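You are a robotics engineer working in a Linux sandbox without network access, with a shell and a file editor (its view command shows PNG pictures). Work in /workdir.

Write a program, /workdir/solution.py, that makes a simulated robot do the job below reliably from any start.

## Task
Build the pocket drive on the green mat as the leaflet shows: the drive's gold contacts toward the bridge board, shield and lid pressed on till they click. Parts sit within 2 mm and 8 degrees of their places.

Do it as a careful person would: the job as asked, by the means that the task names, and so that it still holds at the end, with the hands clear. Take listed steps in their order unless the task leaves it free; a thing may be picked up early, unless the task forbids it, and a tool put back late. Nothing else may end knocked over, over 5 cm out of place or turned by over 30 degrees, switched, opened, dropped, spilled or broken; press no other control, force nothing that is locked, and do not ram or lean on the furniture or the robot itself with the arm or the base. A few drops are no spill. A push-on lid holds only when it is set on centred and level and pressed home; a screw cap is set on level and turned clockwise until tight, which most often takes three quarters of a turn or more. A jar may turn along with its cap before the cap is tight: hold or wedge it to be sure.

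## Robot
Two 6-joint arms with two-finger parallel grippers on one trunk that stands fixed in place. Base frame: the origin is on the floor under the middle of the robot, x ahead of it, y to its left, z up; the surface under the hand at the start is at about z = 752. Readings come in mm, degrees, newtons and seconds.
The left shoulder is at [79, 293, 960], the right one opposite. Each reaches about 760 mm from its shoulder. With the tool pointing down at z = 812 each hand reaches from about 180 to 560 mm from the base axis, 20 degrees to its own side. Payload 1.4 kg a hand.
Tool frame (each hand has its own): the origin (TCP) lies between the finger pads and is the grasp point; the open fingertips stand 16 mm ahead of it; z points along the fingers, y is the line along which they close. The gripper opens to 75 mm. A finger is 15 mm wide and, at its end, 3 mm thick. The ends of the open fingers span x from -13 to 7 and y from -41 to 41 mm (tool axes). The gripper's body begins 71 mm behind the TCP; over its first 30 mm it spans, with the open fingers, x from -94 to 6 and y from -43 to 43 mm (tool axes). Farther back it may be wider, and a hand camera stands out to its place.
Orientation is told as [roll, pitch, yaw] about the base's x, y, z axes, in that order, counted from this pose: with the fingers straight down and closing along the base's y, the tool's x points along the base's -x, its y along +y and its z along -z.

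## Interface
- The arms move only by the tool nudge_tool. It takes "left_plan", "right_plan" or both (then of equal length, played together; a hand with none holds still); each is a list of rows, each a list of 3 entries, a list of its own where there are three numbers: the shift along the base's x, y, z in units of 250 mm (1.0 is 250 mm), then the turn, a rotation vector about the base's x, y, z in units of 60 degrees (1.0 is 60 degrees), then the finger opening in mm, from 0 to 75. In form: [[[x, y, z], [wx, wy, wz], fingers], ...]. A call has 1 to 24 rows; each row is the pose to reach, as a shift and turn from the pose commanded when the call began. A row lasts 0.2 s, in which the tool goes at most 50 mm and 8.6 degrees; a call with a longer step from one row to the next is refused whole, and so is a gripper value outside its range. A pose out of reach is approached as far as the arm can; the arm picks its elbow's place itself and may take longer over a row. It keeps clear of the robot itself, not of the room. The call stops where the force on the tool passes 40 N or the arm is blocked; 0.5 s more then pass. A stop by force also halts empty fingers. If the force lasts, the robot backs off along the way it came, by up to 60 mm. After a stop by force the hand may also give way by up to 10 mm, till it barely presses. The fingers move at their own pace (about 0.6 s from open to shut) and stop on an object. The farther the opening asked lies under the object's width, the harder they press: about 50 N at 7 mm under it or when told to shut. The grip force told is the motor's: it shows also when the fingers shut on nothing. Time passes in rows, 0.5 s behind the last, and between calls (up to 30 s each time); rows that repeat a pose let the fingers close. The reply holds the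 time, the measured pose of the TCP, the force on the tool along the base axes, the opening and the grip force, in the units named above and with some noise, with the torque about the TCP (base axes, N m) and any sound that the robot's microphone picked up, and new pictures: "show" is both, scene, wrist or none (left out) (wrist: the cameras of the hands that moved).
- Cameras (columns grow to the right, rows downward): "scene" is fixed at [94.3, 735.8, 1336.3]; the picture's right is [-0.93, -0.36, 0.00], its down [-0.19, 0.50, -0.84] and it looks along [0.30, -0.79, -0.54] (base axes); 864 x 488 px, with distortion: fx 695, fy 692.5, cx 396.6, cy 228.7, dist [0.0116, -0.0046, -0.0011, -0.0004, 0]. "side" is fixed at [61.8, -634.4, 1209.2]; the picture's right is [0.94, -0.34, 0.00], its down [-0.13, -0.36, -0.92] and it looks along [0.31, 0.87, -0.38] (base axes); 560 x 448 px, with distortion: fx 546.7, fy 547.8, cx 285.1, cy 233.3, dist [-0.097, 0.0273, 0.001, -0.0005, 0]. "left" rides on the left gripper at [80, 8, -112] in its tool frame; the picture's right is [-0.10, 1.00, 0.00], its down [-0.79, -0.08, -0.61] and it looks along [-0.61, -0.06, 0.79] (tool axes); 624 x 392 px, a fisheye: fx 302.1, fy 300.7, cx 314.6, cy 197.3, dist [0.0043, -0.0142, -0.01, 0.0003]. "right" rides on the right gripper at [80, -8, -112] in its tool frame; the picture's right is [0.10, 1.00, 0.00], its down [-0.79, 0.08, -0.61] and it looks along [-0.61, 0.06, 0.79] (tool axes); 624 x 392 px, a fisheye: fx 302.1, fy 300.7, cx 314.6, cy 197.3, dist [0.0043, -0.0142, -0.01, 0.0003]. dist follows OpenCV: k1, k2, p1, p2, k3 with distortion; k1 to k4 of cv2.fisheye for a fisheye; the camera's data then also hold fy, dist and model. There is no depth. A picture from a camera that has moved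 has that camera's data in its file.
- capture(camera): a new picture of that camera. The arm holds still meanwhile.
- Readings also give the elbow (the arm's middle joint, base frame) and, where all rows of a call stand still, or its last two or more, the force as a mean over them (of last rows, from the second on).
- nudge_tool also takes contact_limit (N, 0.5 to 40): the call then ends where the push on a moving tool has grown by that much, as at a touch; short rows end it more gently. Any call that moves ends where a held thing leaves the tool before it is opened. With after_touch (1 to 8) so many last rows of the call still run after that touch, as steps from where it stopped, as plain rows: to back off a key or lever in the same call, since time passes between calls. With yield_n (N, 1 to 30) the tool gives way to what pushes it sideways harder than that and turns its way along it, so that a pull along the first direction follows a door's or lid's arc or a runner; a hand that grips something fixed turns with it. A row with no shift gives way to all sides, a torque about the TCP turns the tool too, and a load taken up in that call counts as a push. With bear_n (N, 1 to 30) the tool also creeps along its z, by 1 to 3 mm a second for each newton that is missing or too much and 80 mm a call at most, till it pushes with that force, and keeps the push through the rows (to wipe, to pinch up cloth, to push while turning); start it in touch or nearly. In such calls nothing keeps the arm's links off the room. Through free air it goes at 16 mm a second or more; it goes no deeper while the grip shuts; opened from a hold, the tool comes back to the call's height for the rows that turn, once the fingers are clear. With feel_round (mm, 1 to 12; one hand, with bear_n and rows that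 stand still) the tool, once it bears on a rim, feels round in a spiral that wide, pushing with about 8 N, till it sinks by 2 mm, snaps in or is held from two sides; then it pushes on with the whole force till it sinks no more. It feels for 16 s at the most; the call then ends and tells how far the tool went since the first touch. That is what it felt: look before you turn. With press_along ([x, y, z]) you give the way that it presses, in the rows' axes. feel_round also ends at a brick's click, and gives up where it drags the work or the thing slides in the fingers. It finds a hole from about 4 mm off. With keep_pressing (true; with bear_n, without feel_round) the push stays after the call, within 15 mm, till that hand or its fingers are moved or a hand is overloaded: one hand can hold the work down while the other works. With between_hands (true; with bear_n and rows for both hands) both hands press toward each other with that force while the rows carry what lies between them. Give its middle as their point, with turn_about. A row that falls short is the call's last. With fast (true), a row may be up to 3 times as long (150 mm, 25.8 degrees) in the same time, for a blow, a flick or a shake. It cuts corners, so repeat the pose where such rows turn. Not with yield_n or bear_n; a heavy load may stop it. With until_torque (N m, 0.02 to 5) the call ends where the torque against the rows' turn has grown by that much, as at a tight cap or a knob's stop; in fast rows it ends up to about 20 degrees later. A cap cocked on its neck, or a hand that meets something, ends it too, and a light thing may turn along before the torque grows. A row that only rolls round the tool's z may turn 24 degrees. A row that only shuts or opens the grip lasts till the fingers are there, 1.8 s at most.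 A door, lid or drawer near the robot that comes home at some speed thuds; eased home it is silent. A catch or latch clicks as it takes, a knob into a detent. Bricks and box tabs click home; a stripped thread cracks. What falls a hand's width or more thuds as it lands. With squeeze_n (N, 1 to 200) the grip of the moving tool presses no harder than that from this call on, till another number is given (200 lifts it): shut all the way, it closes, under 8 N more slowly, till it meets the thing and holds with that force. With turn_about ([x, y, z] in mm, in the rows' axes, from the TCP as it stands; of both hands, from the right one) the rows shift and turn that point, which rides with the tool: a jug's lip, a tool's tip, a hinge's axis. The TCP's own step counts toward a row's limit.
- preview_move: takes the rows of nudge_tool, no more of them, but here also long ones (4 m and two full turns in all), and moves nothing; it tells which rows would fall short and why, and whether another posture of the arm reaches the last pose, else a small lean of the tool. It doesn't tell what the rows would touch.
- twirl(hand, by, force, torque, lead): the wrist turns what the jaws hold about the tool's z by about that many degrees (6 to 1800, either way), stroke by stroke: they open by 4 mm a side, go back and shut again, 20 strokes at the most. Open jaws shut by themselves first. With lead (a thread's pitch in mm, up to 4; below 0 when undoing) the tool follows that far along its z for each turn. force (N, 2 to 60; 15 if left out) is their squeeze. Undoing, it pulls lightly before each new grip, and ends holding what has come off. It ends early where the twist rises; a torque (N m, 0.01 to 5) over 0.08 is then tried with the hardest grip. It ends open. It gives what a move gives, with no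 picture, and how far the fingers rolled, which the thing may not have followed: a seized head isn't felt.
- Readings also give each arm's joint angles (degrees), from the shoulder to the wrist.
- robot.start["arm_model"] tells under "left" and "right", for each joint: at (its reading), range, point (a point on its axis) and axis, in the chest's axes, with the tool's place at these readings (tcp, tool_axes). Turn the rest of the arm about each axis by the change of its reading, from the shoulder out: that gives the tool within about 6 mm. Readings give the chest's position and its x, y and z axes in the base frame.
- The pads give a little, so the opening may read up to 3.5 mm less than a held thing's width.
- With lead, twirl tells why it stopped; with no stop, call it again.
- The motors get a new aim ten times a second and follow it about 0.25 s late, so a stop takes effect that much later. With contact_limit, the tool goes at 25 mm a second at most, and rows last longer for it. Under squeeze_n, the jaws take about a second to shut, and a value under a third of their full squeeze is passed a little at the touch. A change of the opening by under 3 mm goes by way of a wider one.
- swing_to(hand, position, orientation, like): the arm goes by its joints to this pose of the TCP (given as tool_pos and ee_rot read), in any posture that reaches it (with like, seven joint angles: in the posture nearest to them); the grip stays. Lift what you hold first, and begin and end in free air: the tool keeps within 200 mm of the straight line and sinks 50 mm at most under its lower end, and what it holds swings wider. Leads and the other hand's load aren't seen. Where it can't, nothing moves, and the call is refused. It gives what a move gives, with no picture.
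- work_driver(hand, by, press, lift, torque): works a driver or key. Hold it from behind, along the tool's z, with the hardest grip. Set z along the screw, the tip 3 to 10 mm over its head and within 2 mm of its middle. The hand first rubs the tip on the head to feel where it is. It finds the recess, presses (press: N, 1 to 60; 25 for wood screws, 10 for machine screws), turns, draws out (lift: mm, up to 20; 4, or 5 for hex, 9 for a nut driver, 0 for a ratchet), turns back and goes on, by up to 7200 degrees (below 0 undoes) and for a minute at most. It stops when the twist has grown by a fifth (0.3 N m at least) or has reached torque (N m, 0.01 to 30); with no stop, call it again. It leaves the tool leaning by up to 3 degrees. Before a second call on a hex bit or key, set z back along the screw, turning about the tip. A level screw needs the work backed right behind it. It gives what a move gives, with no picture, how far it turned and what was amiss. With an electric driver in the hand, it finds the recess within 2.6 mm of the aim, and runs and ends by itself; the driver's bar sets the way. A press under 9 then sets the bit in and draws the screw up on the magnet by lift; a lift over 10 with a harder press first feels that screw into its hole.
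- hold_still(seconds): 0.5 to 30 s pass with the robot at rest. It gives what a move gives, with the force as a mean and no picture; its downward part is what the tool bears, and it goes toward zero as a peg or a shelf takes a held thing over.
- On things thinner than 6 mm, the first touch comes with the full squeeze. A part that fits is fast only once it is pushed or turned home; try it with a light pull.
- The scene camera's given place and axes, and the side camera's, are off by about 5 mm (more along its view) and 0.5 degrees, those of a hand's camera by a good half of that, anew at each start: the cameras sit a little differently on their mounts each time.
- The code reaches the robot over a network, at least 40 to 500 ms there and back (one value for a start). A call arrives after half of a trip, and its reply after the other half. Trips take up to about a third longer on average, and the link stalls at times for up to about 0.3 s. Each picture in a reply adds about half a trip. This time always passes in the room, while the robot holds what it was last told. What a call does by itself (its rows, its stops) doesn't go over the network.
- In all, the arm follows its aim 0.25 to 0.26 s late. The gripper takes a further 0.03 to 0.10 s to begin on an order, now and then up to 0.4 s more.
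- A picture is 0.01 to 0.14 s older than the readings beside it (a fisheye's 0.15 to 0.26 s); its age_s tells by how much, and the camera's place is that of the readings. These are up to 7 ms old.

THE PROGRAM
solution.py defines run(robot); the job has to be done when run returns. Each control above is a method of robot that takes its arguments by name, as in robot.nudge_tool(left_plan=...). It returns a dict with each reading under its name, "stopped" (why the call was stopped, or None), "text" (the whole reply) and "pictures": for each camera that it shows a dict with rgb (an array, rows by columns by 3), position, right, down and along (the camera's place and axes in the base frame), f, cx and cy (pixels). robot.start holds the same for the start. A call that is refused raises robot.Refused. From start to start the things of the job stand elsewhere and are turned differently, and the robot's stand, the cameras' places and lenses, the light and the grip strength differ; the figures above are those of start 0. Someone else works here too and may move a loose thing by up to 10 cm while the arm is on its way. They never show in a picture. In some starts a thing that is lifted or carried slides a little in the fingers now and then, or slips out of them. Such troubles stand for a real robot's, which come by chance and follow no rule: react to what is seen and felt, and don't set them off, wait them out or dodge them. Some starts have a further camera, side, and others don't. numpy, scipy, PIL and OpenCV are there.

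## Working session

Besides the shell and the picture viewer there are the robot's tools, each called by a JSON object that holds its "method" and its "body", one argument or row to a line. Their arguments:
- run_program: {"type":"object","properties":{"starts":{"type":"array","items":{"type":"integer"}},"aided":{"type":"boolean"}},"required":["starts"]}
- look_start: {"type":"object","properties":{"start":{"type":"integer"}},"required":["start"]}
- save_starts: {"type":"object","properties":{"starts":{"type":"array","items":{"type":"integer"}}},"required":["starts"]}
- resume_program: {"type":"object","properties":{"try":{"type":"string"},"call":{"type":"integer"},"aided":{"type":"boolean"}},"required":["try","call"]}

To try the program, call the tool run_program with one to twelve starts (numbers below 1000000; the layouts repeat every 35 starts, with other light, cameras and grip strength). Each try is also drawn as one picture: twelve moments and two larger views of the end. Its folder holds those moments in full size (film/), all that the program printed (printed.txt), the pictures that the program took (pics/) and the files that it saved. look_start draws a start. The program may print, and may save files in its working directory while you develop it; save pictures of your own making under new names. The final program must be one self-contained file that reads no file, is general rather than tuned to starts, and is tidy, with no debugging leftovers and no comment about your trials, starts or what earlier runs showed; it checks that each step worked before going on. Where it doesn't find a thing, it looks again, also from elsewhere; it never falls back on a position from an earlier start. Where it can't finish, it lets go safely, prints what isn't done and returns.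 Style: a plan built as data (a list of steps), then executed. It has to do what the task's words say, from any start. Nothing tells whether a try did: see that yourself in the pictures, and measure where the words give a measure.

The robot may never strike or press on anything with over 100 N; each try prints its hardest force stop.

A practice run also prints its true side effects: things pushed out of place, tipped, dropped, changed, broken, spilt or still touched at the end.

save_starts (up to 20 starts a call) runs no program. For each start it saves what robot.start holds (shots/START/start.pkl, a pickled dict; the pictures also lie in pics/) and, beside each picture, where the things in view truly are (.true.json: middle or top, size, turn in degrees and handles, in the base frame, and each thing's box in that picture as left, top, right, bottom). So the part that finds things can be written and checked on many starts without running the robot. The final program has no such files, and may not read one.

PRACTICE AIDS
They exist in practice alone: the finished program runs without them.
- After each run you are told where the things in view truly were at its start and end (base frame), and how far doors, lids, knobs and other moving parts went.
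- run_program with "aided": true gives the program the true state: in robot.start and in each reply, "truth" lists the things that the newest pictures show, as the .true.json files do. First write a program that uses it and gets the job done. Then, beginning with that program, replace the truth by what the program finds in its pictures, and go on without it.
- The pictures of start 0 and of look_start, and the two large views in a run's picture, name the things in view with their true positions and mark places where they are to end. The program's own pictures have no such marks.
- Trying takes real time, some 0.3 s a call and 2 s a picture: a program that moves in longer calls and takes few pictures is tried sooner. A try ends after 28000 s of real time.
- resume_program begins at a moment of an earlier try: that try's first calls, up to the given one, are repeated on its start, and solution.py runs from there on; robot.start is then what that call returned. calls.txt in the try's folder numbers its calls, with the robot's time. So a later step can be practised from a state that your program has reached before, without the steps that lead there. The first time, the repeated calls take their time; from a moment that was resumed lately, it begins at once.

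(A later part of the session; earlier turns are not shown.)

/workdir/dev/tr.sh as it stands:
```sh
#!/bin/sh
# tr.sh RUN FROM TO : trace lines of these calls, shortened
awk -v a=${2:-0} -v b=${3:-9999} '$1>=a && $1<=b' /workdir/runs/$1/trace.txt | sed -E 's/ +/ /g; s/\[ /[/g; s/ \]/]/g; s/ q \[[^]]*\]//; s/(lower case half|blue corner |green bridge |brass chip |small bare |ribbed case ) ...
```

View /workdir/view/s1.png

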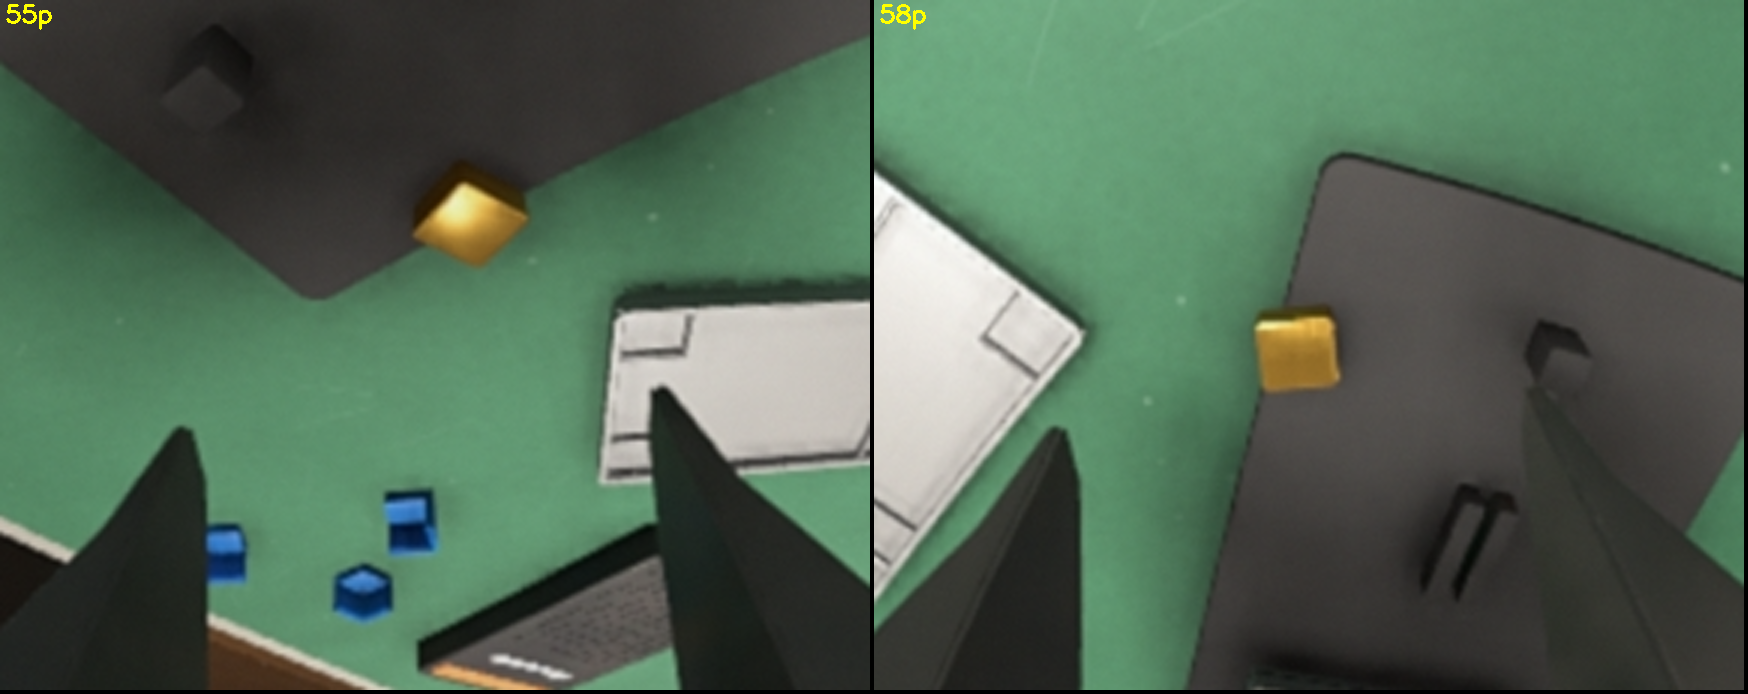

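```bash
cd /workdir && grep -n "TROUBLE" runs/028_start{78,82,73,71}/trace.txt | cut -c1-200; sed -n 300,345p src/g_job.py
```

```text
runs/028_start78/trace.txt:424:171 TROUBLE the left arm stopped: stopped in row 14 (left hand): the held thing left the tool; the commanded pose is now the measured one 
runs/028_start78/trace.txt:544:212 TROUBLE the left arm stopped: stopped in row 8 (left hand): the held thing left the tool; the commanded pose is now the measured one 
runs/028_start82/trace.txt:80:25 TROUBLE the left arm stopped: stopped in row 9 (left hand): the held thing left the tool; the commanded pose is now the measured one 
runs/028_start73/trace.txt:63:19 TROUBLE the left arm stopped: stopped in row 12 (left hand): the held thing left the tool; the commanded pose is now the measured one 
runs/028_start71/trace.txt:388:133 TROUBLE the case is not where it was 
        world = self.world
        world.disturb(world.case, 0.3)
        if not world.spot(sight, world.case, 0.12):
            world.lose(world.case)
            raise Trouble("the case is not where it was")

    def observe(self, arm, where):
        """Looks how far the held part is from a pose in the case. The lid hides the case, so the readings have to do."""
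        sight, thing = self.world.see(arm), arm.held
        self.last_sight = sight
        if thing.kind.big:
            self.check_held(sight)
        if thing.kind is not LID:
            self.locate_case(sight)
        trace_truth(thing.kind.name.split()[-1], "lower", "bridge")
        return to_six(inv(where) @ inv(self.world.case.place) @ thing.place)

    def hand_for(self, arm, where):
        return self.world.case.place @ where @ inv(arm.held.in_hand)

    def lower(self, arm, where, height, touching=False):
        """Brings the held part down to this height over a pose in the case, where it may be `touching` something."""
        goal = moved(where, (0, 0, height))
        arm.drop_to(self.hand_for(arm, goal), max(8.0, CLEAR - goal[2, 3]))
        arm.learn_lag(touching)

    def touch_down(self, move):
        """Rests a small part on the case's floor to learn how high it sits in the fingers, and regrips it if need be."""
        arm, thing, spot = move.arm, move.thing, pose(TOUCH_SPOT, move.seat[:3, :3])
        for _ in range(3):
            self.lower(arm, spot, -3.5, touching=True)
            for _ in range(3):
                if arm.pressing() < 2.2:
                    arm.shift(2.0, look=True)
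            off = self.observe(arm, spot)
            thing.in_hand = thing.gripped = thing.in_hand @ flat(0, 0, -off[2])
            wrong = (inv(thing.in_hand) - move.grip)[2, 3]
            trace("touch", off, "pressing", arm.pressing(), "grip off by", wrong)
            self.check_held(self.last_sight)
            if -2.3 < wrong < 2.0:
                return
            self.regrip(move)
        raise Trouble(f"the {thing.kind.name} cannot be held at the right height")

    def regrip(self, move):
        """Lets go of the part where it stands on the case's floor, and grips it anew."""
```

```bash
cd /workdir && W=175 V="found|update|identify|search|view " dev/tr.sh 028_start78 158 240
```

```text
158 . l 450.00 [586.4 57.7 772.8 78.3] miss [-1.7 0.1 -2.4] F [-1.3 1.8 -1.] w 53.40 26.00 PIC 
158 held drive [1.5 -1. 0.08 0.05 -0.39 0.17] 0.28 0.89
159 . l 456.40 [425.9 7.7 819. -88.3] miss [-1.2 -0. -1.3] F [3.9 -3.3 -0.5] w 53.40 26.10 
160 . l 459.70 [395. -44. 772.7 -149.6] miss [-2. -0.2 0.4] F [-1.1 1.5 -0.5] w 53.40 26.40 PIC 
160 held drive [1.43 -0.91 0.02 0.3 -0.07 0.17] 0.36 0.89
161 . l 461.90 [397.5 -44.3 758.8 -149.9] miss [0. -0.4 4.3] F [-0.9 1.1 4.9] w 53.40 25.90 
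162 . l 463.50 [397.7 -44.8 758.6 -149.9] miss [0.2 -0.9 2.1] F [-0.9 0.6 1.1] w 63.40 0.10 
163 . l 464.40 [397.2 -43.5 771.1 -150.] miss [-0.3 0.5 -3.3] F [0.2 -1.3 -1.5] w 63.40 0.00 
163 move left drive [14. 0. 2.8 0. 0. 0.] [380.35 105.93 757.15 -0. 0. -93.3] 1.05 True
164 . l 470.40 [396.3 -24.7 794.2 4.7] miss [0.6 0.7 -0.9] F [4.5 -3. -0.6] w 75.00 0.20 
165 . l 473.00 [411.5 -38.2 776.8 30.1] miss [0.4 0.1 2.8] F [-0.3 -0.1 0.3] w 75.00 0.10 PIC 
165 pick drive [397.3 -46.43 752. -0. -0. 30.15] moved 0.91 0.14
165 truth drive 397,-46 y30 t0 z0
166 . l 474.80 [410.3 -37.8 774. 30.2] miss [-0.8 0.3 0.3] F [0. -1.1 -0.2] w 65.30 0.10 
167 . l 476.50 [411. -39.3 754.8 30.2] miss [1. 0.1 2.1] F [0.9 -0.5 1.5] w 65.30 0.10 
168 . l 478.70 [410.3 -39.2 754.6 30.2] miss [0.9 0.2 1.7] F [0.8 -1.2 0.8] w 65.30 0.00 
169 . l 480.10 [410.3 -39.5 754. 30.2] miss [1. -0.1 1.1] F [3.5 -1.9 4.3] w 53.10 26.10 
169 gripped [0.76 -0.55 -0.75 -0.18 -0.07 0.08] 53.10 53.70
170 . l 481.20 [410.6 -40.1 765.6 30.2] miss [1.2 -0.6 -1.2] F [-1.7 0.7 -1.2] w 53.10 26.10 PIC 
170 held drive [-0.33 -0.01 0.16 -0.36 -0.26 -0.36] 0.22 0.90
171 . l 485.20 [374.9 56.9 821.2 -46.2] miss [-3.3 -34.4 29.2] F [-3. 1.2 0.2] w 21.50 0.10 stopped in row 14 (left hand): the held thing left the tool; the commanded pose is 
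171 TROUBLE the left arm stopped: stopped in row 14 (left hand): the held thing left the tool; the commanded pose is now the measured one 
172 . l 486.80 [374.4 57.1 820.6 -46.3] miss [-0.5 0.1 -0.7] F [-0.3 -0.1 0.4] w 0.30 0.10 
173 . l 488.40 [374.4 57.1 820.6 -46.2] miss [-0.5 0.1 -0.7] F [0.3 0. 0.] w 6.70 0.00 
174 . l 489.10 [374.4 57.1 820.6 -46.2] miss [-0.5 0.1 -0.7] F [-0.5 -0.7 -0.7] w 6.70 0.10 
174 ===== find the parts
174 ===== stand up parts that fell or sit askew
175 . l 491.20 [374. 25.8 835.1 -45.2] miss [-0.2 -0.1 1.2] F [-0.6 0.2 0.9] w 75.00 0.00 PIC 
176 . l 498.00 [418.6 38.1 810.7 44.9] miss [-0.4 0.8 1.2] F [0.3 0.9 1.3] w 75.00 0.00 PIC 
177 . l 504.40 [376.5 8.1 817.2 -134.5] miss [-2.5 -0.4 -0.3] F [-0.7 1.2 -0.4] w 75.00 0.00 
178 . l 505.80 [375.2 3.8 811.6 -134.9] miss [-0.4 -1.2 2.1] F [-0.6 0.4 2.3] w 75.00 0.10 PIC 
178 examined drive 0 ((0 [0.31 0.26 0.34])) [397.42 21.07 758.28 14.23 -2.15 -7.96]
178 truth drive 397,21 y-8 t15 z0
178 move right drive [0. 0. 2.8 0. 0. 0.] [396. -98. 752. 0. 0. 60.] 1.46 False
179 . l 510.40 [374.9 5.5 818. -134.7] miss [-0.5 0.3 -2.6] F [0.1 -0.1 -0.8] w 75.00 0.10 
180 . l 515.20 [301.9 382.3 949.6 -1.8] miss [1.5 -0.5 -1.4] F [-1. -0.3 -0.6] w 75.00 0.10 
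181 . r 520.40 [396.4 14.3 779.9 -8.6] miss [-0.5 -0.7 0.1] F [-1. -1. 1.1] w 74.90 0.10 PIC 
181 pick drive [396.05 20.74 758.91 14.23 -4.19 -8.4] moved 1.54 3.06
181 truth drive 397,21 y-8 t15 z0
182 . r 522.00 [396.3 14.8 777.6 -8.6] miss [-1.7 -0.5 -0.9] F [-1.4 -1.4 0.8] w 65.40 0.00 
183 . r 523.70 [394.6 21. 761.6 -8.4] miss [-1.6 0.5 0.6] F [-1.5 -1.2 0.2] w 65.40 0.10 
184 . r 525.90 [395.2 21.3 761.5 -8.7] miss [-1.4 1.1 0.3] F [-1.9 -1.5 2.1] w 65.40 0.10 
185 . r 528.10 [394.9 20.2 761.2 -8.4] miss [-2. 0.4 -0.2] F [-0.7 -0.3 1.4] w 65.40 0.20 
186 . r 529.50 [395.1 19.8 761.1 -8.5] miss [-1.8 0. -0.4] F [0.2 -0.6 0.4] w 53.30 26.40 
186 gripped [-0.7 -0.53 -0.4 -0.04 -0.08 -0.07] 53.30 53.70
187 . r 530.60 [394.5 19.9 771.3 -8.5] miss [-2.3 0. -4.2] F [-0.2 -0.5 -2.7] w 53.30 26.20 PIC 
187 held drive [-1.03 0.04 -0.18 -0.34 1.2 1.22] 0.40 0.90
188 . r 535.50 [395.4 -96.9 775.3 60.] miss [-2. 1.5 -0.9] F [2.3 0.8 -1.3] w 53.30 26.30 PIC 
188 held drive [1.76 0.18 -1.79 -0.05 4.02 1.27] 0.26 0.91
189 . r 537.90 [396. -97.2 757.5 60.2] miss [-1.6 1.8 0.4] F [-0.1 0.3 0.1] w 53.30 26.30 
190 . r 538.60 [395.5 -97.3 756.4 60.2] miss [-2.1 1.7 1.3] F [-0.1 0.5 2.2] w 53.30 26.20 
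191 . r 540.50 [395.5 -97.2 756.4 60.] miss [-2.2 1.7 -0.6] F [-1.5 -1.4 0.] w 63.50 0.00 
192 . r 541.50 [395. -97.5 771.9 59.9] miss [-2.4 1.3 -3.1] F [0.5 -0.2 -1.1] w 63.50 0.00 
193 . r 544.40 [406.8 -79.2 849.1 30.3] miss [-2. 0.6 -0.5] F [1.2 -0.4 1.1] w 75.10 0.00 PIC 
194 . r 550.90 [419.1 -115.1 803.4 -60.2] miss [-1.8 -0.5 -0.7] F [1.2 -0.9 0.8] w 75.10 0.00 PIC 
195 . r 557.10 [378.4 -78.4 810.1 119.3] miss [-1.9 -0.6 -2.3] F [2.4 0.9 0.] w 75.10 0.00 
196 . r 558.50 [376.1 -73.4 804.5 119.8] miss [-1.4 0.5 0.2] F [-0.2 -0.7 0.] w 75.10 0.00 PIC 
196 examined drive 0 ((0 [0.25 0.29 0.22])) [396.41 -94.45 749.09 0.51 -0.24 61.28]
196 truth drive 396,-94 y61 t0 z0
196 ===== bring the case within reach
196 ===== bridge board onto its pins
196 ===== check the bridge board
197 . r 562.90 [346.9 105.3 794.6 149.8] miss [-1.4 1.3 0.6] F [-0.4 -0.8 -0.7] w 75.10 0.10 PIC 
197 checked bridge board [-0.19 0.61 0.47 3.85 0.95 0.83] 2.18 False
198 . r 569.60 [369.1 64.2 805.9 -21.6] miss [-1.8 -1.3 -1.9] F [1.7 2. 1.2] w 75.10 0.00 
199 . r 572.10 [404.8 69.2 793.6 -60.] miss [-1.4 -0.3 0.] F [-0.8 -1.1 0.2] w 75.10 0.10 PIC 
199 checked bridge board [-0.16 0.39 -0.44 3.84 1.12 0.76] 1.30 True
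199 truth bumper in -45.9,-22.4 y179 t0 z2 | bumper in -45.3,23.7 y89 t0 z2 | bumper in 24.2,-22.8 y-90 t0 z2 | bumper in 24.8,23.3 y0 t0 z2 | board in 43.0,0.3 y-1 t0 z4 | dr
199 ===== shield over the chip
199 ===== press the shield till it clicks
199 ===== bumper 1 into its pocket
199 ===== bumper 2 into its pocket
199 ===== bumper 3 into its pocket
199 ===== bumper 4 into its pocket
199 ===== check the bumpers
200 . r 575.80 [404.5 68.7 793.2 -60.] miss [-1.7 -1.3 -0.5] F [1.3 0.8 -0.4] w 75.10 0.00 PIC 
200 checked bumper [-0.06 0.27 -0.25 1.19 -0.92 1.03] -0.01 False
200 checked bumper [0.37 0.33 -0.18 0.82 -0.89 -1.07] 0.01 False
200 checked bumper [-0.26 0.04 -0.04 1.81 0.74 -0.64] 0.25 False
200 checked bumper [0. 0. 0. 0. 0. 0.] 0.00 False
201 . r 582.40 [353.1 69.4 802.6 112.2] miss [0.1 -0.3 -0.6] F [2.9 2. 0.5] w 75.10 0.10 
202 . r 585.00 [347.8 104.6 794.6 150.] miss [-0.5 -0.2 0.6] F [0. -0.3 0.4] w 75.10 0.00 PIC 
202 checked bumper [-0.36 -0.47 -0.29 -4.13 1.87 0.18] 0.39 True
202 checked bumper [-0.13 0.29 0.43 1.22 0.92 -0.51] 0.67 True
202 checked bumper [-0.13 -0.53 0.62 -0.89 0.32 -0.58] 0.75 True
202 checked bumper [0.22 0.43 -0.04 1.09 0.04 -0.65] 0.09 False
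203 . r 590.40 [374.3 102.6 790.4 60.5] miss [-1. 0.3 0.6] F [0.4 0.5 1.] w 75.10 0.00 PIC 
203 checked bumper [-0.56 -0.29 0.31 -2.51 2.15 0.85] 0.84 True
203 checked bumper [-0.15 0.3 0.45 1.15 0.87 -0.5] 0.68 True
203 checked bumper [-0.1 -0.57 0.22 -1.93 0.95 -0.21] 0.54 True
203 checked bumper [0.2 0.3 0.18 0.18 0.13 -0.75] 0.21 True
203 truth bumper in -45.9,-22.4 y179 t0 z2 | bumper in -45.3,23.7 y89 t0 z2 | bumper in 24.2,-22.8 y-90 t0 z2 | bumper in 24.8,23.3 y0 t0 z2 | board in 43.0,0.3 y-1 t0 z4 | dr
203 ===== drive between the bumpers, contacts toward the board
203 move left drive [14. 0. 2.8 0. 0. 0.] [380.82 105.98 757.16 -0. 0.01 -93.33] 1.39 True
204 . r 594.60 [374.2 102.2 798.4 60.2] miss [-1. 0. -3.2] F [3.2 4.7 -0.4] w 75.10 0.00 
205 . r 598.50 [300.1 -379.3 944.9 -4.8] miss [0.1 0.8 -3.3] F [-1.6 0. -1.2] w 75.10 0.00 
206 . l 603.80 [402. -81.9 806.2 61.5] miss [-1.4 0.4 1.5] F [0.9 -1.8 0.9] w 75.00 0.00 
207 . l 605.20 [402.9 -81.4 776.8 61.6] miss [-0.6 0.4 1.6] F [0.8 -0.1 1.6] w 75.00 0.10 PIC 
207 pick drive [396.97 -94.18 752. -0. -0. 61.34] moved 0.65 0.06
207 truth drive 396,-94 y61 t0 z0
208 . l 606.60 [402.4 -81.1 775.6 61.5] miss [-0.4 1. 0.5] F [-3.1 2.6 0.4] w 65.90 0.00 
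209 . l 608.30 [404.5 -81.6 756.2 61.3] miss [0.3 0.3 2.3] F [-0.5 0.1 0.8] w 65.90 0.10 
210 . l 609.70 [404.3 -81.7 754.9 61.3] miss [0.1 0.1 1.] F [0. -0.1 -1.2] w 53.40 25.70 
210 gripped [0.42 -0.42 0.07 -0.15 0.06 0.] 53.40 53.70
211 . l 610.90 [402.8 -80.6 764.9 61.2] miss [-1.4 1.4 -2.9] F [0.3 -0.2 -2.8] w 53.40 25.60 PIC 
211 held drive [-1.03 0.02 0.67 0.11 -0.11 -0.38] 0.19 0.90
212 . l 614.20 [377.8 -42.9 820.4 28.] miss [1.1 -132.7 28.1] F [0.6 0.1 0.5] w 24.80 0.00 stopped in row 8 (left hand): the held thing left the tool; the commanded pose is no
212 TROUBLE the left arm stopped: stopped in row 8 (left hand): the held thing left the tool; the commanded pose is now the measured one 
213 . l 615.80 [377.3 -43.5 819.2 27.9] miss [-0.5 -0.6 -1.2] F [-0.2 0.1 -0.5] w 0.00 40.60 
214 . l 617.60 [377.2 -42.6 818.8 28.] miss [-0.7 0.2 -1.6] F [0.1 -0.5 -0.4] w 7.80 0.20 
215 . l 618.40 [377.2 -42.6 818.8 28.] miss [-0.7 0.2 -1.6] F [0.4 -0.4 0.6] w 7.80 0.00 
215 ===== find the parts
215 ===== stand up parts that fell or sit askew
216 . l 620.90 [401.2 -49.2 844.2 59.8] miss [-0.6 1. -2.3] F [3.1 -2.1 1.1] w 75.00 0.10 PIC 
217 . l 628.00 [374.6 -59. 822.1 -128.1] miss [-1. -0.4 -0.2] F [2.1 -2.2 -0.2] w 75.00 0.00 
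218 . l 630.60 [370.2 -99.1 807.6 -164.8] miss [0.3 -0.3 1.] F [0. 0.5 1.3] w 75.00 0.10 PIC 
219 . l 636.00 [388.6 -88.6 794.6 -60.2] miss [0.9 0.2 1.4] F [-0.4 -0.1 1.5] w 75.00 0.00 PIC 
219 examined drive 0 ((0 [0.29 0.29 0.23])) [395.93 -94.69 751.93 -0.19 -0.78 60.07]
219 truth drive 395,-94 y60 t0 z0
219 ===== bring the case within reach
219 ===== bridge board onto its pins
219 ===== check the bridge board
220 . l 640.60 [398.8 68.9 790.8 -44.9] miss [-1.1 0.2 0.2] F [-0.2 -1.1 1.1] w 75.00 0.10 PIC 
220 checked bridge board [-0.32 0.44 -0.31 3.46 1.68 0.64] 1.37 False
221 . l 646.20 [406.6 113.8 790.3 45.] miss [0.2 -0.5 -0.3] F [-0.4 -0.4 1.2] w 75.00 0.10 PIC 
221 checked bridge board [-0.5 0.29 0.19 1.43 1.07 -0.28] 0.95 True
221 truth bumper in -45.9,-22.4 y179 t0 z2 | bumper in -45.3,23.7 y89 t0 z2 | bumper in 24.2,-22.8 y-90 t0 z2 | bumper in 24.8,23.3 y0 t0 z2 | board in 43.0,0.3 y-1 t0 z4 | dr
221 ===== shield over the chip
221 ===== press the shield till it clicks
221 ===== bumper 1 into its pocket
221 ===== bumper 2 into its pocket
221 ===== bumper 3 into its pocket
221 ===== bumper 4 into its pocket
221 ===== check the bumpers
222 . l 649.60 [405.3 114.4 791.2 44.9] miss [-0.7 -0.3 0.3] F [1. -0.7 1.4] w 75.00 0.00 PIC 
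222 checked bumper [-0.6 -0.03 0.03 0.97 2.3 0.77] 0.40 False
222 checked bumper [0.22 0.5 -0.15 -0.87 -0.72 -0.83] 0.03 False
222 checked bumper [-0.33 -0.8 0.34 -2.11 2.78 -0.42] 0.90 False
222 checked bumper [0.88 0.19 0.17 -0.9 -3.28 -1.23] 0.64 False
223 . l 655.00 [399.9 69.8 790.5 -44.6] miss [-0.5 0.5 -0.3] F [-1.7 0.8 0.1] w 75.00 0.00 PIC 
223 checked bumper [-0.45 -0.01 0.39 1.57 1.4 0.84] 0.73 True
223 checked bumper [0.05 0.17 0.53 -0.39 -1.1 -0.86] 0.70 True
223 checked bumper [-0.49 -0.74 0.28 -1.76 3.56 -0.33] 0.88 True
223 checked bumper [0.88 0.19 0.17 -0.9 -3.28 -1.23] 0.64 False
224 . l 660.20 [356. 74.4 790.7 -135.1] miss [1. -0.3 -0.4] F [-0.7 0.1 0.9] w 75.00 0.10 PIC 
224 checked bumper [-0.45 -0.13 0.15 0.09 1.5 0.69] 0.33 True
224 checked bumper [0.05 0.17 0.53 -0.39 -1.1 -0.86] 0.70 True
224 checked bumper [-0.42 -0.71 0.23 -1.4 3.14 -0.27] 0.75 True
224 checked bumper [0.29 0.21 0.76 -0.32 -1.53 -0.65] 0.97 True
224 truth bumper in -45.9,-22.4 y179 t0 z2 | bumper in -45.3,23.7 y89 t0 z2 | bumper in 24.2,-22.8 y-90 t0 z2 | bumper in 24.8,23.3 y0 t0 z2 | board in 43.0,0.3 y-1 t0 z4 | dr
224 ===== drive between the bumpers, contacts toward the board
224 move left drive [14. 0. 2.8 0. 0. 0.] [381.05 105.56 757.16 0. 0.01 -93.36] 1.05 True
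225 . l 669.00 [375.6 -52.1 813.3 32.] miss [0.2 0.7 0.8] F [-4.4 3.5 0.7] w 75.00 0.10 
226 . l 671.60 [401.9 -83.3 778.3 60.2] miss [-0.7 -0.8 1.2] F [0. -0.4 0.9] w 75.00 0.00 PIC 
226 pick drive [395.32 -94.54 752. -0. -0. 59.95] moved 0.57 0.13
226 truth drive 395,-94 y60 t0 z0
227 . l 673.10 [402.2 -82.8 776.7 60.2] miss [-0.8 -0.4 -0.3] F [-4.2 3.5 0.6] w 65.80 0.00 
228 . l 674.80 [402.9 -82.4 756.5 60.1] miss [0.3 -0.4 1.5] F [-0.3 0.2 1.6] w 65.80 0.00 
229 . l 677.00 [401.7 -82.7 755.6 60.] miss [-0.7 -0.7 0.9] F [-1. 1.5 -0.3] w 65.80 0.20 
230 . l 678.40 [401.8 -82.6 754.2 59.9] miss [-0.6 -0.6 -0.5] F [0.8 -0.5 1.8] w 53.20 25.60 
230 gripped [-0.46 0.36 -0.62 0.05 0.04 -0.06] 53.20 53.70
231 . l 679.50 [401.1 -81.9 765.7 59.9] miss [-1.3 0.3 -2.9] F [-0.7 1. -1.5] w 53.20 26.00 PIC 
231 held drive [0.71 -0.13 0.62 -0.35 -0.1 0.03] 0.19 0.90
232 . l 685.80 [380.7 92.9 793.3 -93.4] miss [-0.1 -0.1 -1.7] F [0. 0.7 -1.2] w 53.20 25.60 
233 . l 687.40 [380.8 92.2 773.3 -93.5] miss [0.1 -1.1 0.4] F [0.5 0.9 0.6] w 53.20 26.30 PIC 
233 held drive [-0.72 0.1 2.56 -0.67 0.71 0.13] 0.39 0.89
234 . l 690.50 [380.2 93.3 769.8 -93.7] miss [-0.1 -1.3 -0.5] F [0.1 -0.2 -0.1] w 53.20 25.80 PIC 
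234 held drive [0.29 -0.13 0.56 -0.17 -1.27 0.31] 0.40 0.89
234 truth half 380,96 y-93 t0 z0 | board in 43.0,0.3 y-1 t0 z4 | drive in -11.0,0.4 y-1 t1 z15
234 drive hover 39 [1.68 -0.35 -3.29 0.53 -2.27 -0.13]
235 . l 694.00 [380.3 94.1 772.1 -93.7] miss [-0.3 -1.5 -0.2] F [0.3 0.4 0.1] w 53.20 25.80 PIC 
235 held drive [0.77 -0.21 -0.31 0.03 -2.31 0.29] 0.40 0.90
235 truth half 380,96 y-93 t0 z0 | board in 43.0,0.3 y-1 t0 z4 | drive in -11.0,0.4 y-1 t2 z17
235 drive hover 39 [1.13 0.08 -1.46 0.48 -1.08 -0.06]
236 . l 696.40 [380.3 94.1 767.2 -93.7] miss [-0.4 -1.6 0.1] F [-1.2 0.8 0.7] w 53.20 25.90 PIC 
236 held drive [0.87 0.03 -0.47 0.28 -2.63 0.43] 0.41 0.90
236 truth half 380,96 y-93 t0 z0 | board in 43.0,0.3 y-1 t0 z4 | drive in -11.0,0.4 y-1 t2 z12
236 hooked [-1.04 0.19 8.39 0.69 3.09 0.05] 6.29 pressing -0.02
237 . l 699.40 [379.5 92.5 761.1 -93.6] miss [-0.5 -0.4 -0.1] F [-1.7 1.5 1.3] w 53.20 26.00 PIC 
237 held drive [1.05 -0.21 -0.78 0.18 -2.78 0.38] 0.36 0.90
237 truth half 380,96 y-93 t0 z0 | board in 43.0,0.3 y-1 t0 z4 | drive in -9.0,-0.5 y-1 t3 z6
237 slid in [1.08 -0.71 2.85 -0.14 4.48 -0.01] -0.21 5.90 pressing -0.21
238 . l 702.70 [380.5 94.3 759.4 -93.2] miss [0.2 -0. 2.5] F [2.1 -3.6 7.] w 53.20 26.10 PIC 
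238 held drive [1.09 -0.08 -0.84 0.18 -2.96 0.32] 0.41 0.90
238 truth half 380,96 y-93 t0 z0 | board in 43.0,0.3 y-1 t0 z4 | drive in -10.0,-0.5 y0 t1 z6
238 laid [0.88 -0.57 0.2 0.34 0.54 0.05] pressing 2.35
239 . l 705.60 [380.2 93.5 760.2 -93.2] miss [0.7 0.2 0.2] F [1.3 -1.3 1.3] w 58.40 0.10 
240 . l 706.50 [379.2 94.7 776.4 -93.2] miss [-0.3 1.6 -1.5] F [-0.4 -0.2 -1.8] w 58.40 0.00 
240 ===== check the drive
```

```bash
cd /workdir && W=175 V="found|identify" dev/tr.sh 028_start71 126 142
```

```text
126 . l 394.30 [319.8 -110.8 775.3 -97.6] miss [0.4 1. 1.2] F [0.1 0.3 1.6] w 52.90 27.50 PIC 
126 held drive [0.5 0.03 0.71 0.16 -0.32 -0.29] 0.57 0.90
126 update case [0.4 0.24 -0.58 0.79 -0.62 -0.15] 5.07 0.37 0.62
126 truth half 321,-99 y82 t0 z0 | board in 43.4,0.0 y0 t0 z4 | drive in -12.0,-0.7 y1 t5 z17
126 drive hover 39 [0.02 -0.49 0.21 -0.25 0.05 0.05]
127 . l 397.80 [319. -111. 774.8 -97.6] miss [-0.4 0.9 0.7] F [0.1 0.1 -0.6] w 52.90 27.00 PIC 
127 held drive [0.25 0.08 0.44 0.07 -0.13 -0.18] 0.55 0.91
127 update case [-0.09 0.41 -0.36 0.67 -0.69 -0.13] 4.98 0.38 0.63
127 truth half 321,-99 y82 t0 z0 | board in 43.4,0.0 y0 t0 z4 | drive in -12.2,0.3 y1 t5 z16
127 drive hover 39 [0.13 0.27 -0.91 -0.32 0.27 0.21]
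128 . l 400.20 [319.4 -110.8 770.2 -97.6] miss [-0.3 1. 1.7] F [0.1 0. 0.3] w 52.90 27.20 PIC 
128 held drive [0.29 0.1 0.48 -0.01 -0.15 -0.12] 0.54 0.91
128 update case [0.3 0.02 -0.18 0.43 -0.2 -0.04] 1.47 0.39 0.61
128 truth half 321,-99 y82 t0 z0 | board in 43.4,0.0 y0 t0 z4 | drive in -12.2,0.3 y1 t5 z11
128 hooked [-2.08 0.41 9.64 -0.43 4.77 0.27] 6.39 pressing 0.52
129 . l 403.40 [320.6 -108.3 764.1 -97.4] miss [0.3 0.2 1.6] F [-2.1 1.1 2.5] w 52.90 27.40 PIC 
129 held drive [0.48 0.16 0.69 0.03 -0.6 -0.12] 0.56 0.91
129 update case [1.86 -1.37 -0.07 0.1 0.01 0.31] 5.67 0.40 0.60
129 truth half 321,-99 y83 t0 z0 | board in 43.3,0.3 y0 t0 z4 | drive in -11.2,0.6 y0 t4 z6
129 slid in [-0.6 1.09 3.81 -0.06 4.09 0.12] 1.03 6.59 pressing 0.44
130 . l 406.20 [319. -109.3 761.1 -97.5] miss [-1.4 0.3 4.4] F [-2.9 4.2 4.4] w 52.90 27.10 PIC 
130 held drive [0.46 0.01 0.82 -0.23 -0.9 0.03] 0.60 0.90
130 update case [1.24 -0.17 -0.3 0.26 -0.28 0.16] 2.05 0.38 0.60
130 truth half 321,-99 y83 t0 z0 | board in 43.3,0.3 y0 t0 z4 | drive in -11.2,0.6 y0 t0 z6
130 laid [-0.82 0.89 0.98 -0.08 -0.01 0.26] pressing 3.17
131 . l 409.30 [320.6 -109.7 761.7 -97.4] miss [-0.1 0.1 1.2] F [-2. 3.6 0.4] w 57.90 0.10 
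132 . l 410.20 [319.9 -109.9 776. -97.4] miss [-0.6 0. -2.6] F [0.8 0.8 -1.5] w 57.90 0.10 
132 ===== check the drive
133 . l 413.60 [310.7 -98.1 790.8 -120.1] miss [-0.4 0.3 1.9] F [-1.3 2.6 -0.5] w 74.90 0.00 PIC 
133 not measured case (0.49 0.93 True)
133 board end (0.57 0.77)
133 TROUBLE the case is not where it was 
134 . l 420.90 [310.8 -97.4 790.8 -120.] miss [-0.8 0.1 0.7] F [1.6 -2.6 0.3] w 74.90 0.00 
134 ===== find the parts
134 ===== stand up parts that fell or sit askew
135 . l 423.40 [318.4 -76.2 840.8 -105.3] miss [0.1 0.3 1.2] F [0. -0.4 0.8] w 74.90 0.00 PIC 
135 board end (0.62 0.75)
135 search case (0 0 1) [621. -315. 752.] False None
135 board end (0.85 0.89)
135 search case (0 0 1) [534. -315. 752.] False None
135 board end (0.52 0.86)
135 search case (0 0 1) [321. -96. 752.] False (0.47 1.00 True)
135 view case (0 0 1) [0.02 -0.02 -0. -0.05 0.05 -0.] 0.47 True
136 . l 438.10 [347.5 -92.5 811. 30.1] miss [0. 1.1 0.3] F [-1.4 1.4 0.2] w 74.90 0.00 PIC 
136 view case (0 0 1) [-0.99 0.67 -2.15 -0.96 -0.4 0.45] 0.37 True
137 . l 439.70 [347.7 -92.7 819.5 30.] miss [0.1 0.9 -3.2] F [1. -2.1 -0.7] w 74.90 0.00 
138 . l 443.30 [303.3 377. 950.3 3.6] miss [1.1 0.3 -0.1] F [1.3 0.5 0.7] w 74.90 0.00 
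139 . r 448.20 [302.7 -78.5 837.3 119.6] miss [-0.2 -0.5 1.7] F [0.4 -0.6 0.8] w 74.90 0.00 
140 . r 449.60 [302.5 -78.4 808.9 119.5] miss [-0.5 -0.1 0.9] F [0.1 -0.3 1.] w 74.90 0.10 PIC 
140 view case (0 0 1) [-1.28 0.12 -2.65 -0.93 0.14 -0.1] 0.32 True
140 examined case 0 ((0 [0.47 0.37 0.32])) [320.75 -98.68 753.03 0.44 -0.8 82.13]
140 truth half 321,-99 y83 t0 z0 | lid 533,-113 y-129 t0 z0
140 ===== bring the case within reach
140 ===== bridge board onto its pins
140 ===== check the bridge board
141 . r 452.70 [307. -69.5 793.7 105.3] miss [0.1 0.5 1.5] F [-0.2 0.8 1.8] w 74.90 0.20 PIC 
141 update case [0.56 0.05 0.82 -1.11 -0.6 -0.23] 10.00 0.36 0.86
141 view bridge board (0 0 1) [1.22 0.44 -1.99 2.13 -2.27 0.48] 0.50 True
141 checked bridge board [0.42 0.3 -0.31 2.04 -2.12 0.44] 0.88 False
142 . r 458.10 [348.4 -85. 792.8 15.1] miss [-0.9 -0.3 0.9] F [-1.4 -1.5 0.5] w 74.90 0.10 PIC 
142 update case [1.29 -0.69 0.04 -1.15 -1.25 0.49] 24.49 0.29 0.95
142 view bridge board (0 0 1) [0.45 0.12 -0.61 3.07 -1.45 0.12] 0.42 True
142 checked bridge board [0.26 0.3 0.07 2.56 -1.97 0.24] 1.44 True
142 truth bumper in 24.0,-23.2 y-91 t0 z2 | bumper in 24.4,23.1 y0 t0 z2 | bumper in -46.6,-22.8 y-180 t0 z2 | bumper in -46.2,23.5 y90 t0 z2 | board in 43.3,0.3 y0 t0 z4 | dr
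142 ===== shield over the chip
142 ===== press the shield till it clicks
142 ===== bumper 1 into its pocket
142 ===== bumper 2 into its pocket
142 ===== bumper 3 into its pocket
142 ===== bumper 4 into its pocket
142 ===== check the bumpers
142 ===== drive between the bumpers, contacts toward the board
142 ===== check the drive
```

```bash
cd /workdir && grep -n -A6 "def clutter" src/e_world.py; cat src/a_geom.py; cat dev/ed.py; cat dev/sum.py
```

```text
315:    def clutter(self, thing, point):
316-        """How much worse a small part at this point may fit, for the mat's edge or other things that show behind it."""
317-        low, high = self.mat_bounds()
318-        at_edge = np.minimum(point[:2] - low, high - point[:2]).min() < 25
319-        return 0.16 * (not thing.kind.big and point[2] < TABLE + 5 and (at_edge or self.crowded(thing, point, 20.0)))
320-
321-    def taken(self, point, kind):
"""Builds the pocket drive: bridge board, shield, four bumpers, drive and lid go onto the lower case half."""
import copy
import dataclasses
import functools
import itertools
import math
import re
from dataclasses import dataclass

import cv2
import numpy as np
from scipy.linalg import block_diag
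from scipy.spatial.transform import Rotation

cv2.setNumThreads(1)

# ---------------------------------------------------------------- poses (4 x 4, mm and degrees)

inv = np.linalg.inv
norm = np.linalg.norm


def rot(vector):
    return Rotation.from_rotvec(np.radians(vector)).as_matrix()


def pose(shift=(0, 0, 0), turn=(0, 0, 0)):
    T = np.eye(4)
    T[:3, :3] = turn if np.ndim(turn) == 2 else rot(turn)
    T[:3, 3] = shift
    return T


def flat(x, y, z, yaw=0.0):
    return pose((x, y, z), (0, 0, yaw))


def from_six(six):
    return pose(six[:3], six[3:])


def to_six(T):
    return np.r_[T[:3, 3], Rotation.from_matrix(T[:3, :3]).as_rotvec(degrees=True)]


def carry(T, points):
    return np.asarray(points, float) @ T[:3, :3].T + T[:3, 3]


def moved(T, shift):
    return pose(T[:3, 3] + shift, T[:3, :3])


def yaw_of(T):
    return math.degrees(math.atan2(T[1, 0] - T[0, 1], T[0, 0] + T[1, 1]))


def tilt_of(T):
    return math.degrees(math.acos(min(1.0, max(-1.0, T[2, 2]))))


def wrap(angle, period=360.0):
    return (angle + period / 2) % period - period / 2


def spread(*sigmas):
    """Information matrix of independent errors with these standard deviations."""
    return np.diag(1.0 / np.square(np.array(sigmas, float)))


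def seen_from(T, info):
    """An information matrix on small moves in one frame, for small moves of what has the pose T in that frame."""
    change = np.kron(np.eye(2), T[:3, :3])
    change[:3, 3:] = np.radians(np.cross(T[:3, 3], T[:3, :3].T).T)
    return change.T @ info @ change


def sub(path, old, new, count=1):
    path='/workdir/src/'+path
    s=open(path).read()
    assert s.count(old)>=1, (path, old)
    assert count!=1 or s.count(old)==1, (path, old, s.count(old))
    open(path,'w').write(s.replace(old,new))
def span(path, start, end, new):
    path='/workdir/src/'+path
    s=open(path).read()
    assert s.count(start)==1, (path,start,s.count(start))
    a=s.index(start); b=s.index(end,a+1) if end else len(s)
    open(path,'w').write(s[:a]+new+s[b:])
"""sum.py RUN... : short account of runs: troubles, landings of big parts, and the last truth in the case frame"""
import sys,re,glob,os
from t31 import *
for run in sys.argv[1:]:
  for d in sorted(glob.glob(f'/workdir/runs/{run}*')):
    run=os.path.basename(d); print('==',run)
    for l in open(d+'/trace.txt'):
        if re.search(os.environ.get('P','TROUBLE|drive hover|hooked|slid in|laid|checked drive'),l): print('  ',re.sub(r' +',' ',l.strip()).replace('[ ','[')[:int(os.environ.get('W',130))])
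    last={}
    for n,c in calls(run).items():
        tr=c['reply'].get('truth') or []
        if any(t['name']=='lower case half' for t in tr): last=tr
    if last and not os.environ.get('Q'):
        case=next(t for t in last if t['name']=='lower case half'); out=[]
        for t in last:
            if t is not case and math.dist(t['centre'][:2],case['centre'][:2])<62:
                q=carry(inv(flat(*case['centre'],case['yaw'])),t['centre']); out.append(f"{t['name'].split()[-1][:3]} {q[0]:.0f},{q[1]:.0f},{t['centre'][2]-752:.0f} y{wrap(t['yaw']-case['yaw']):.0f} t{t['tilt']}")
        print('   end:',' | '.join(out))
```

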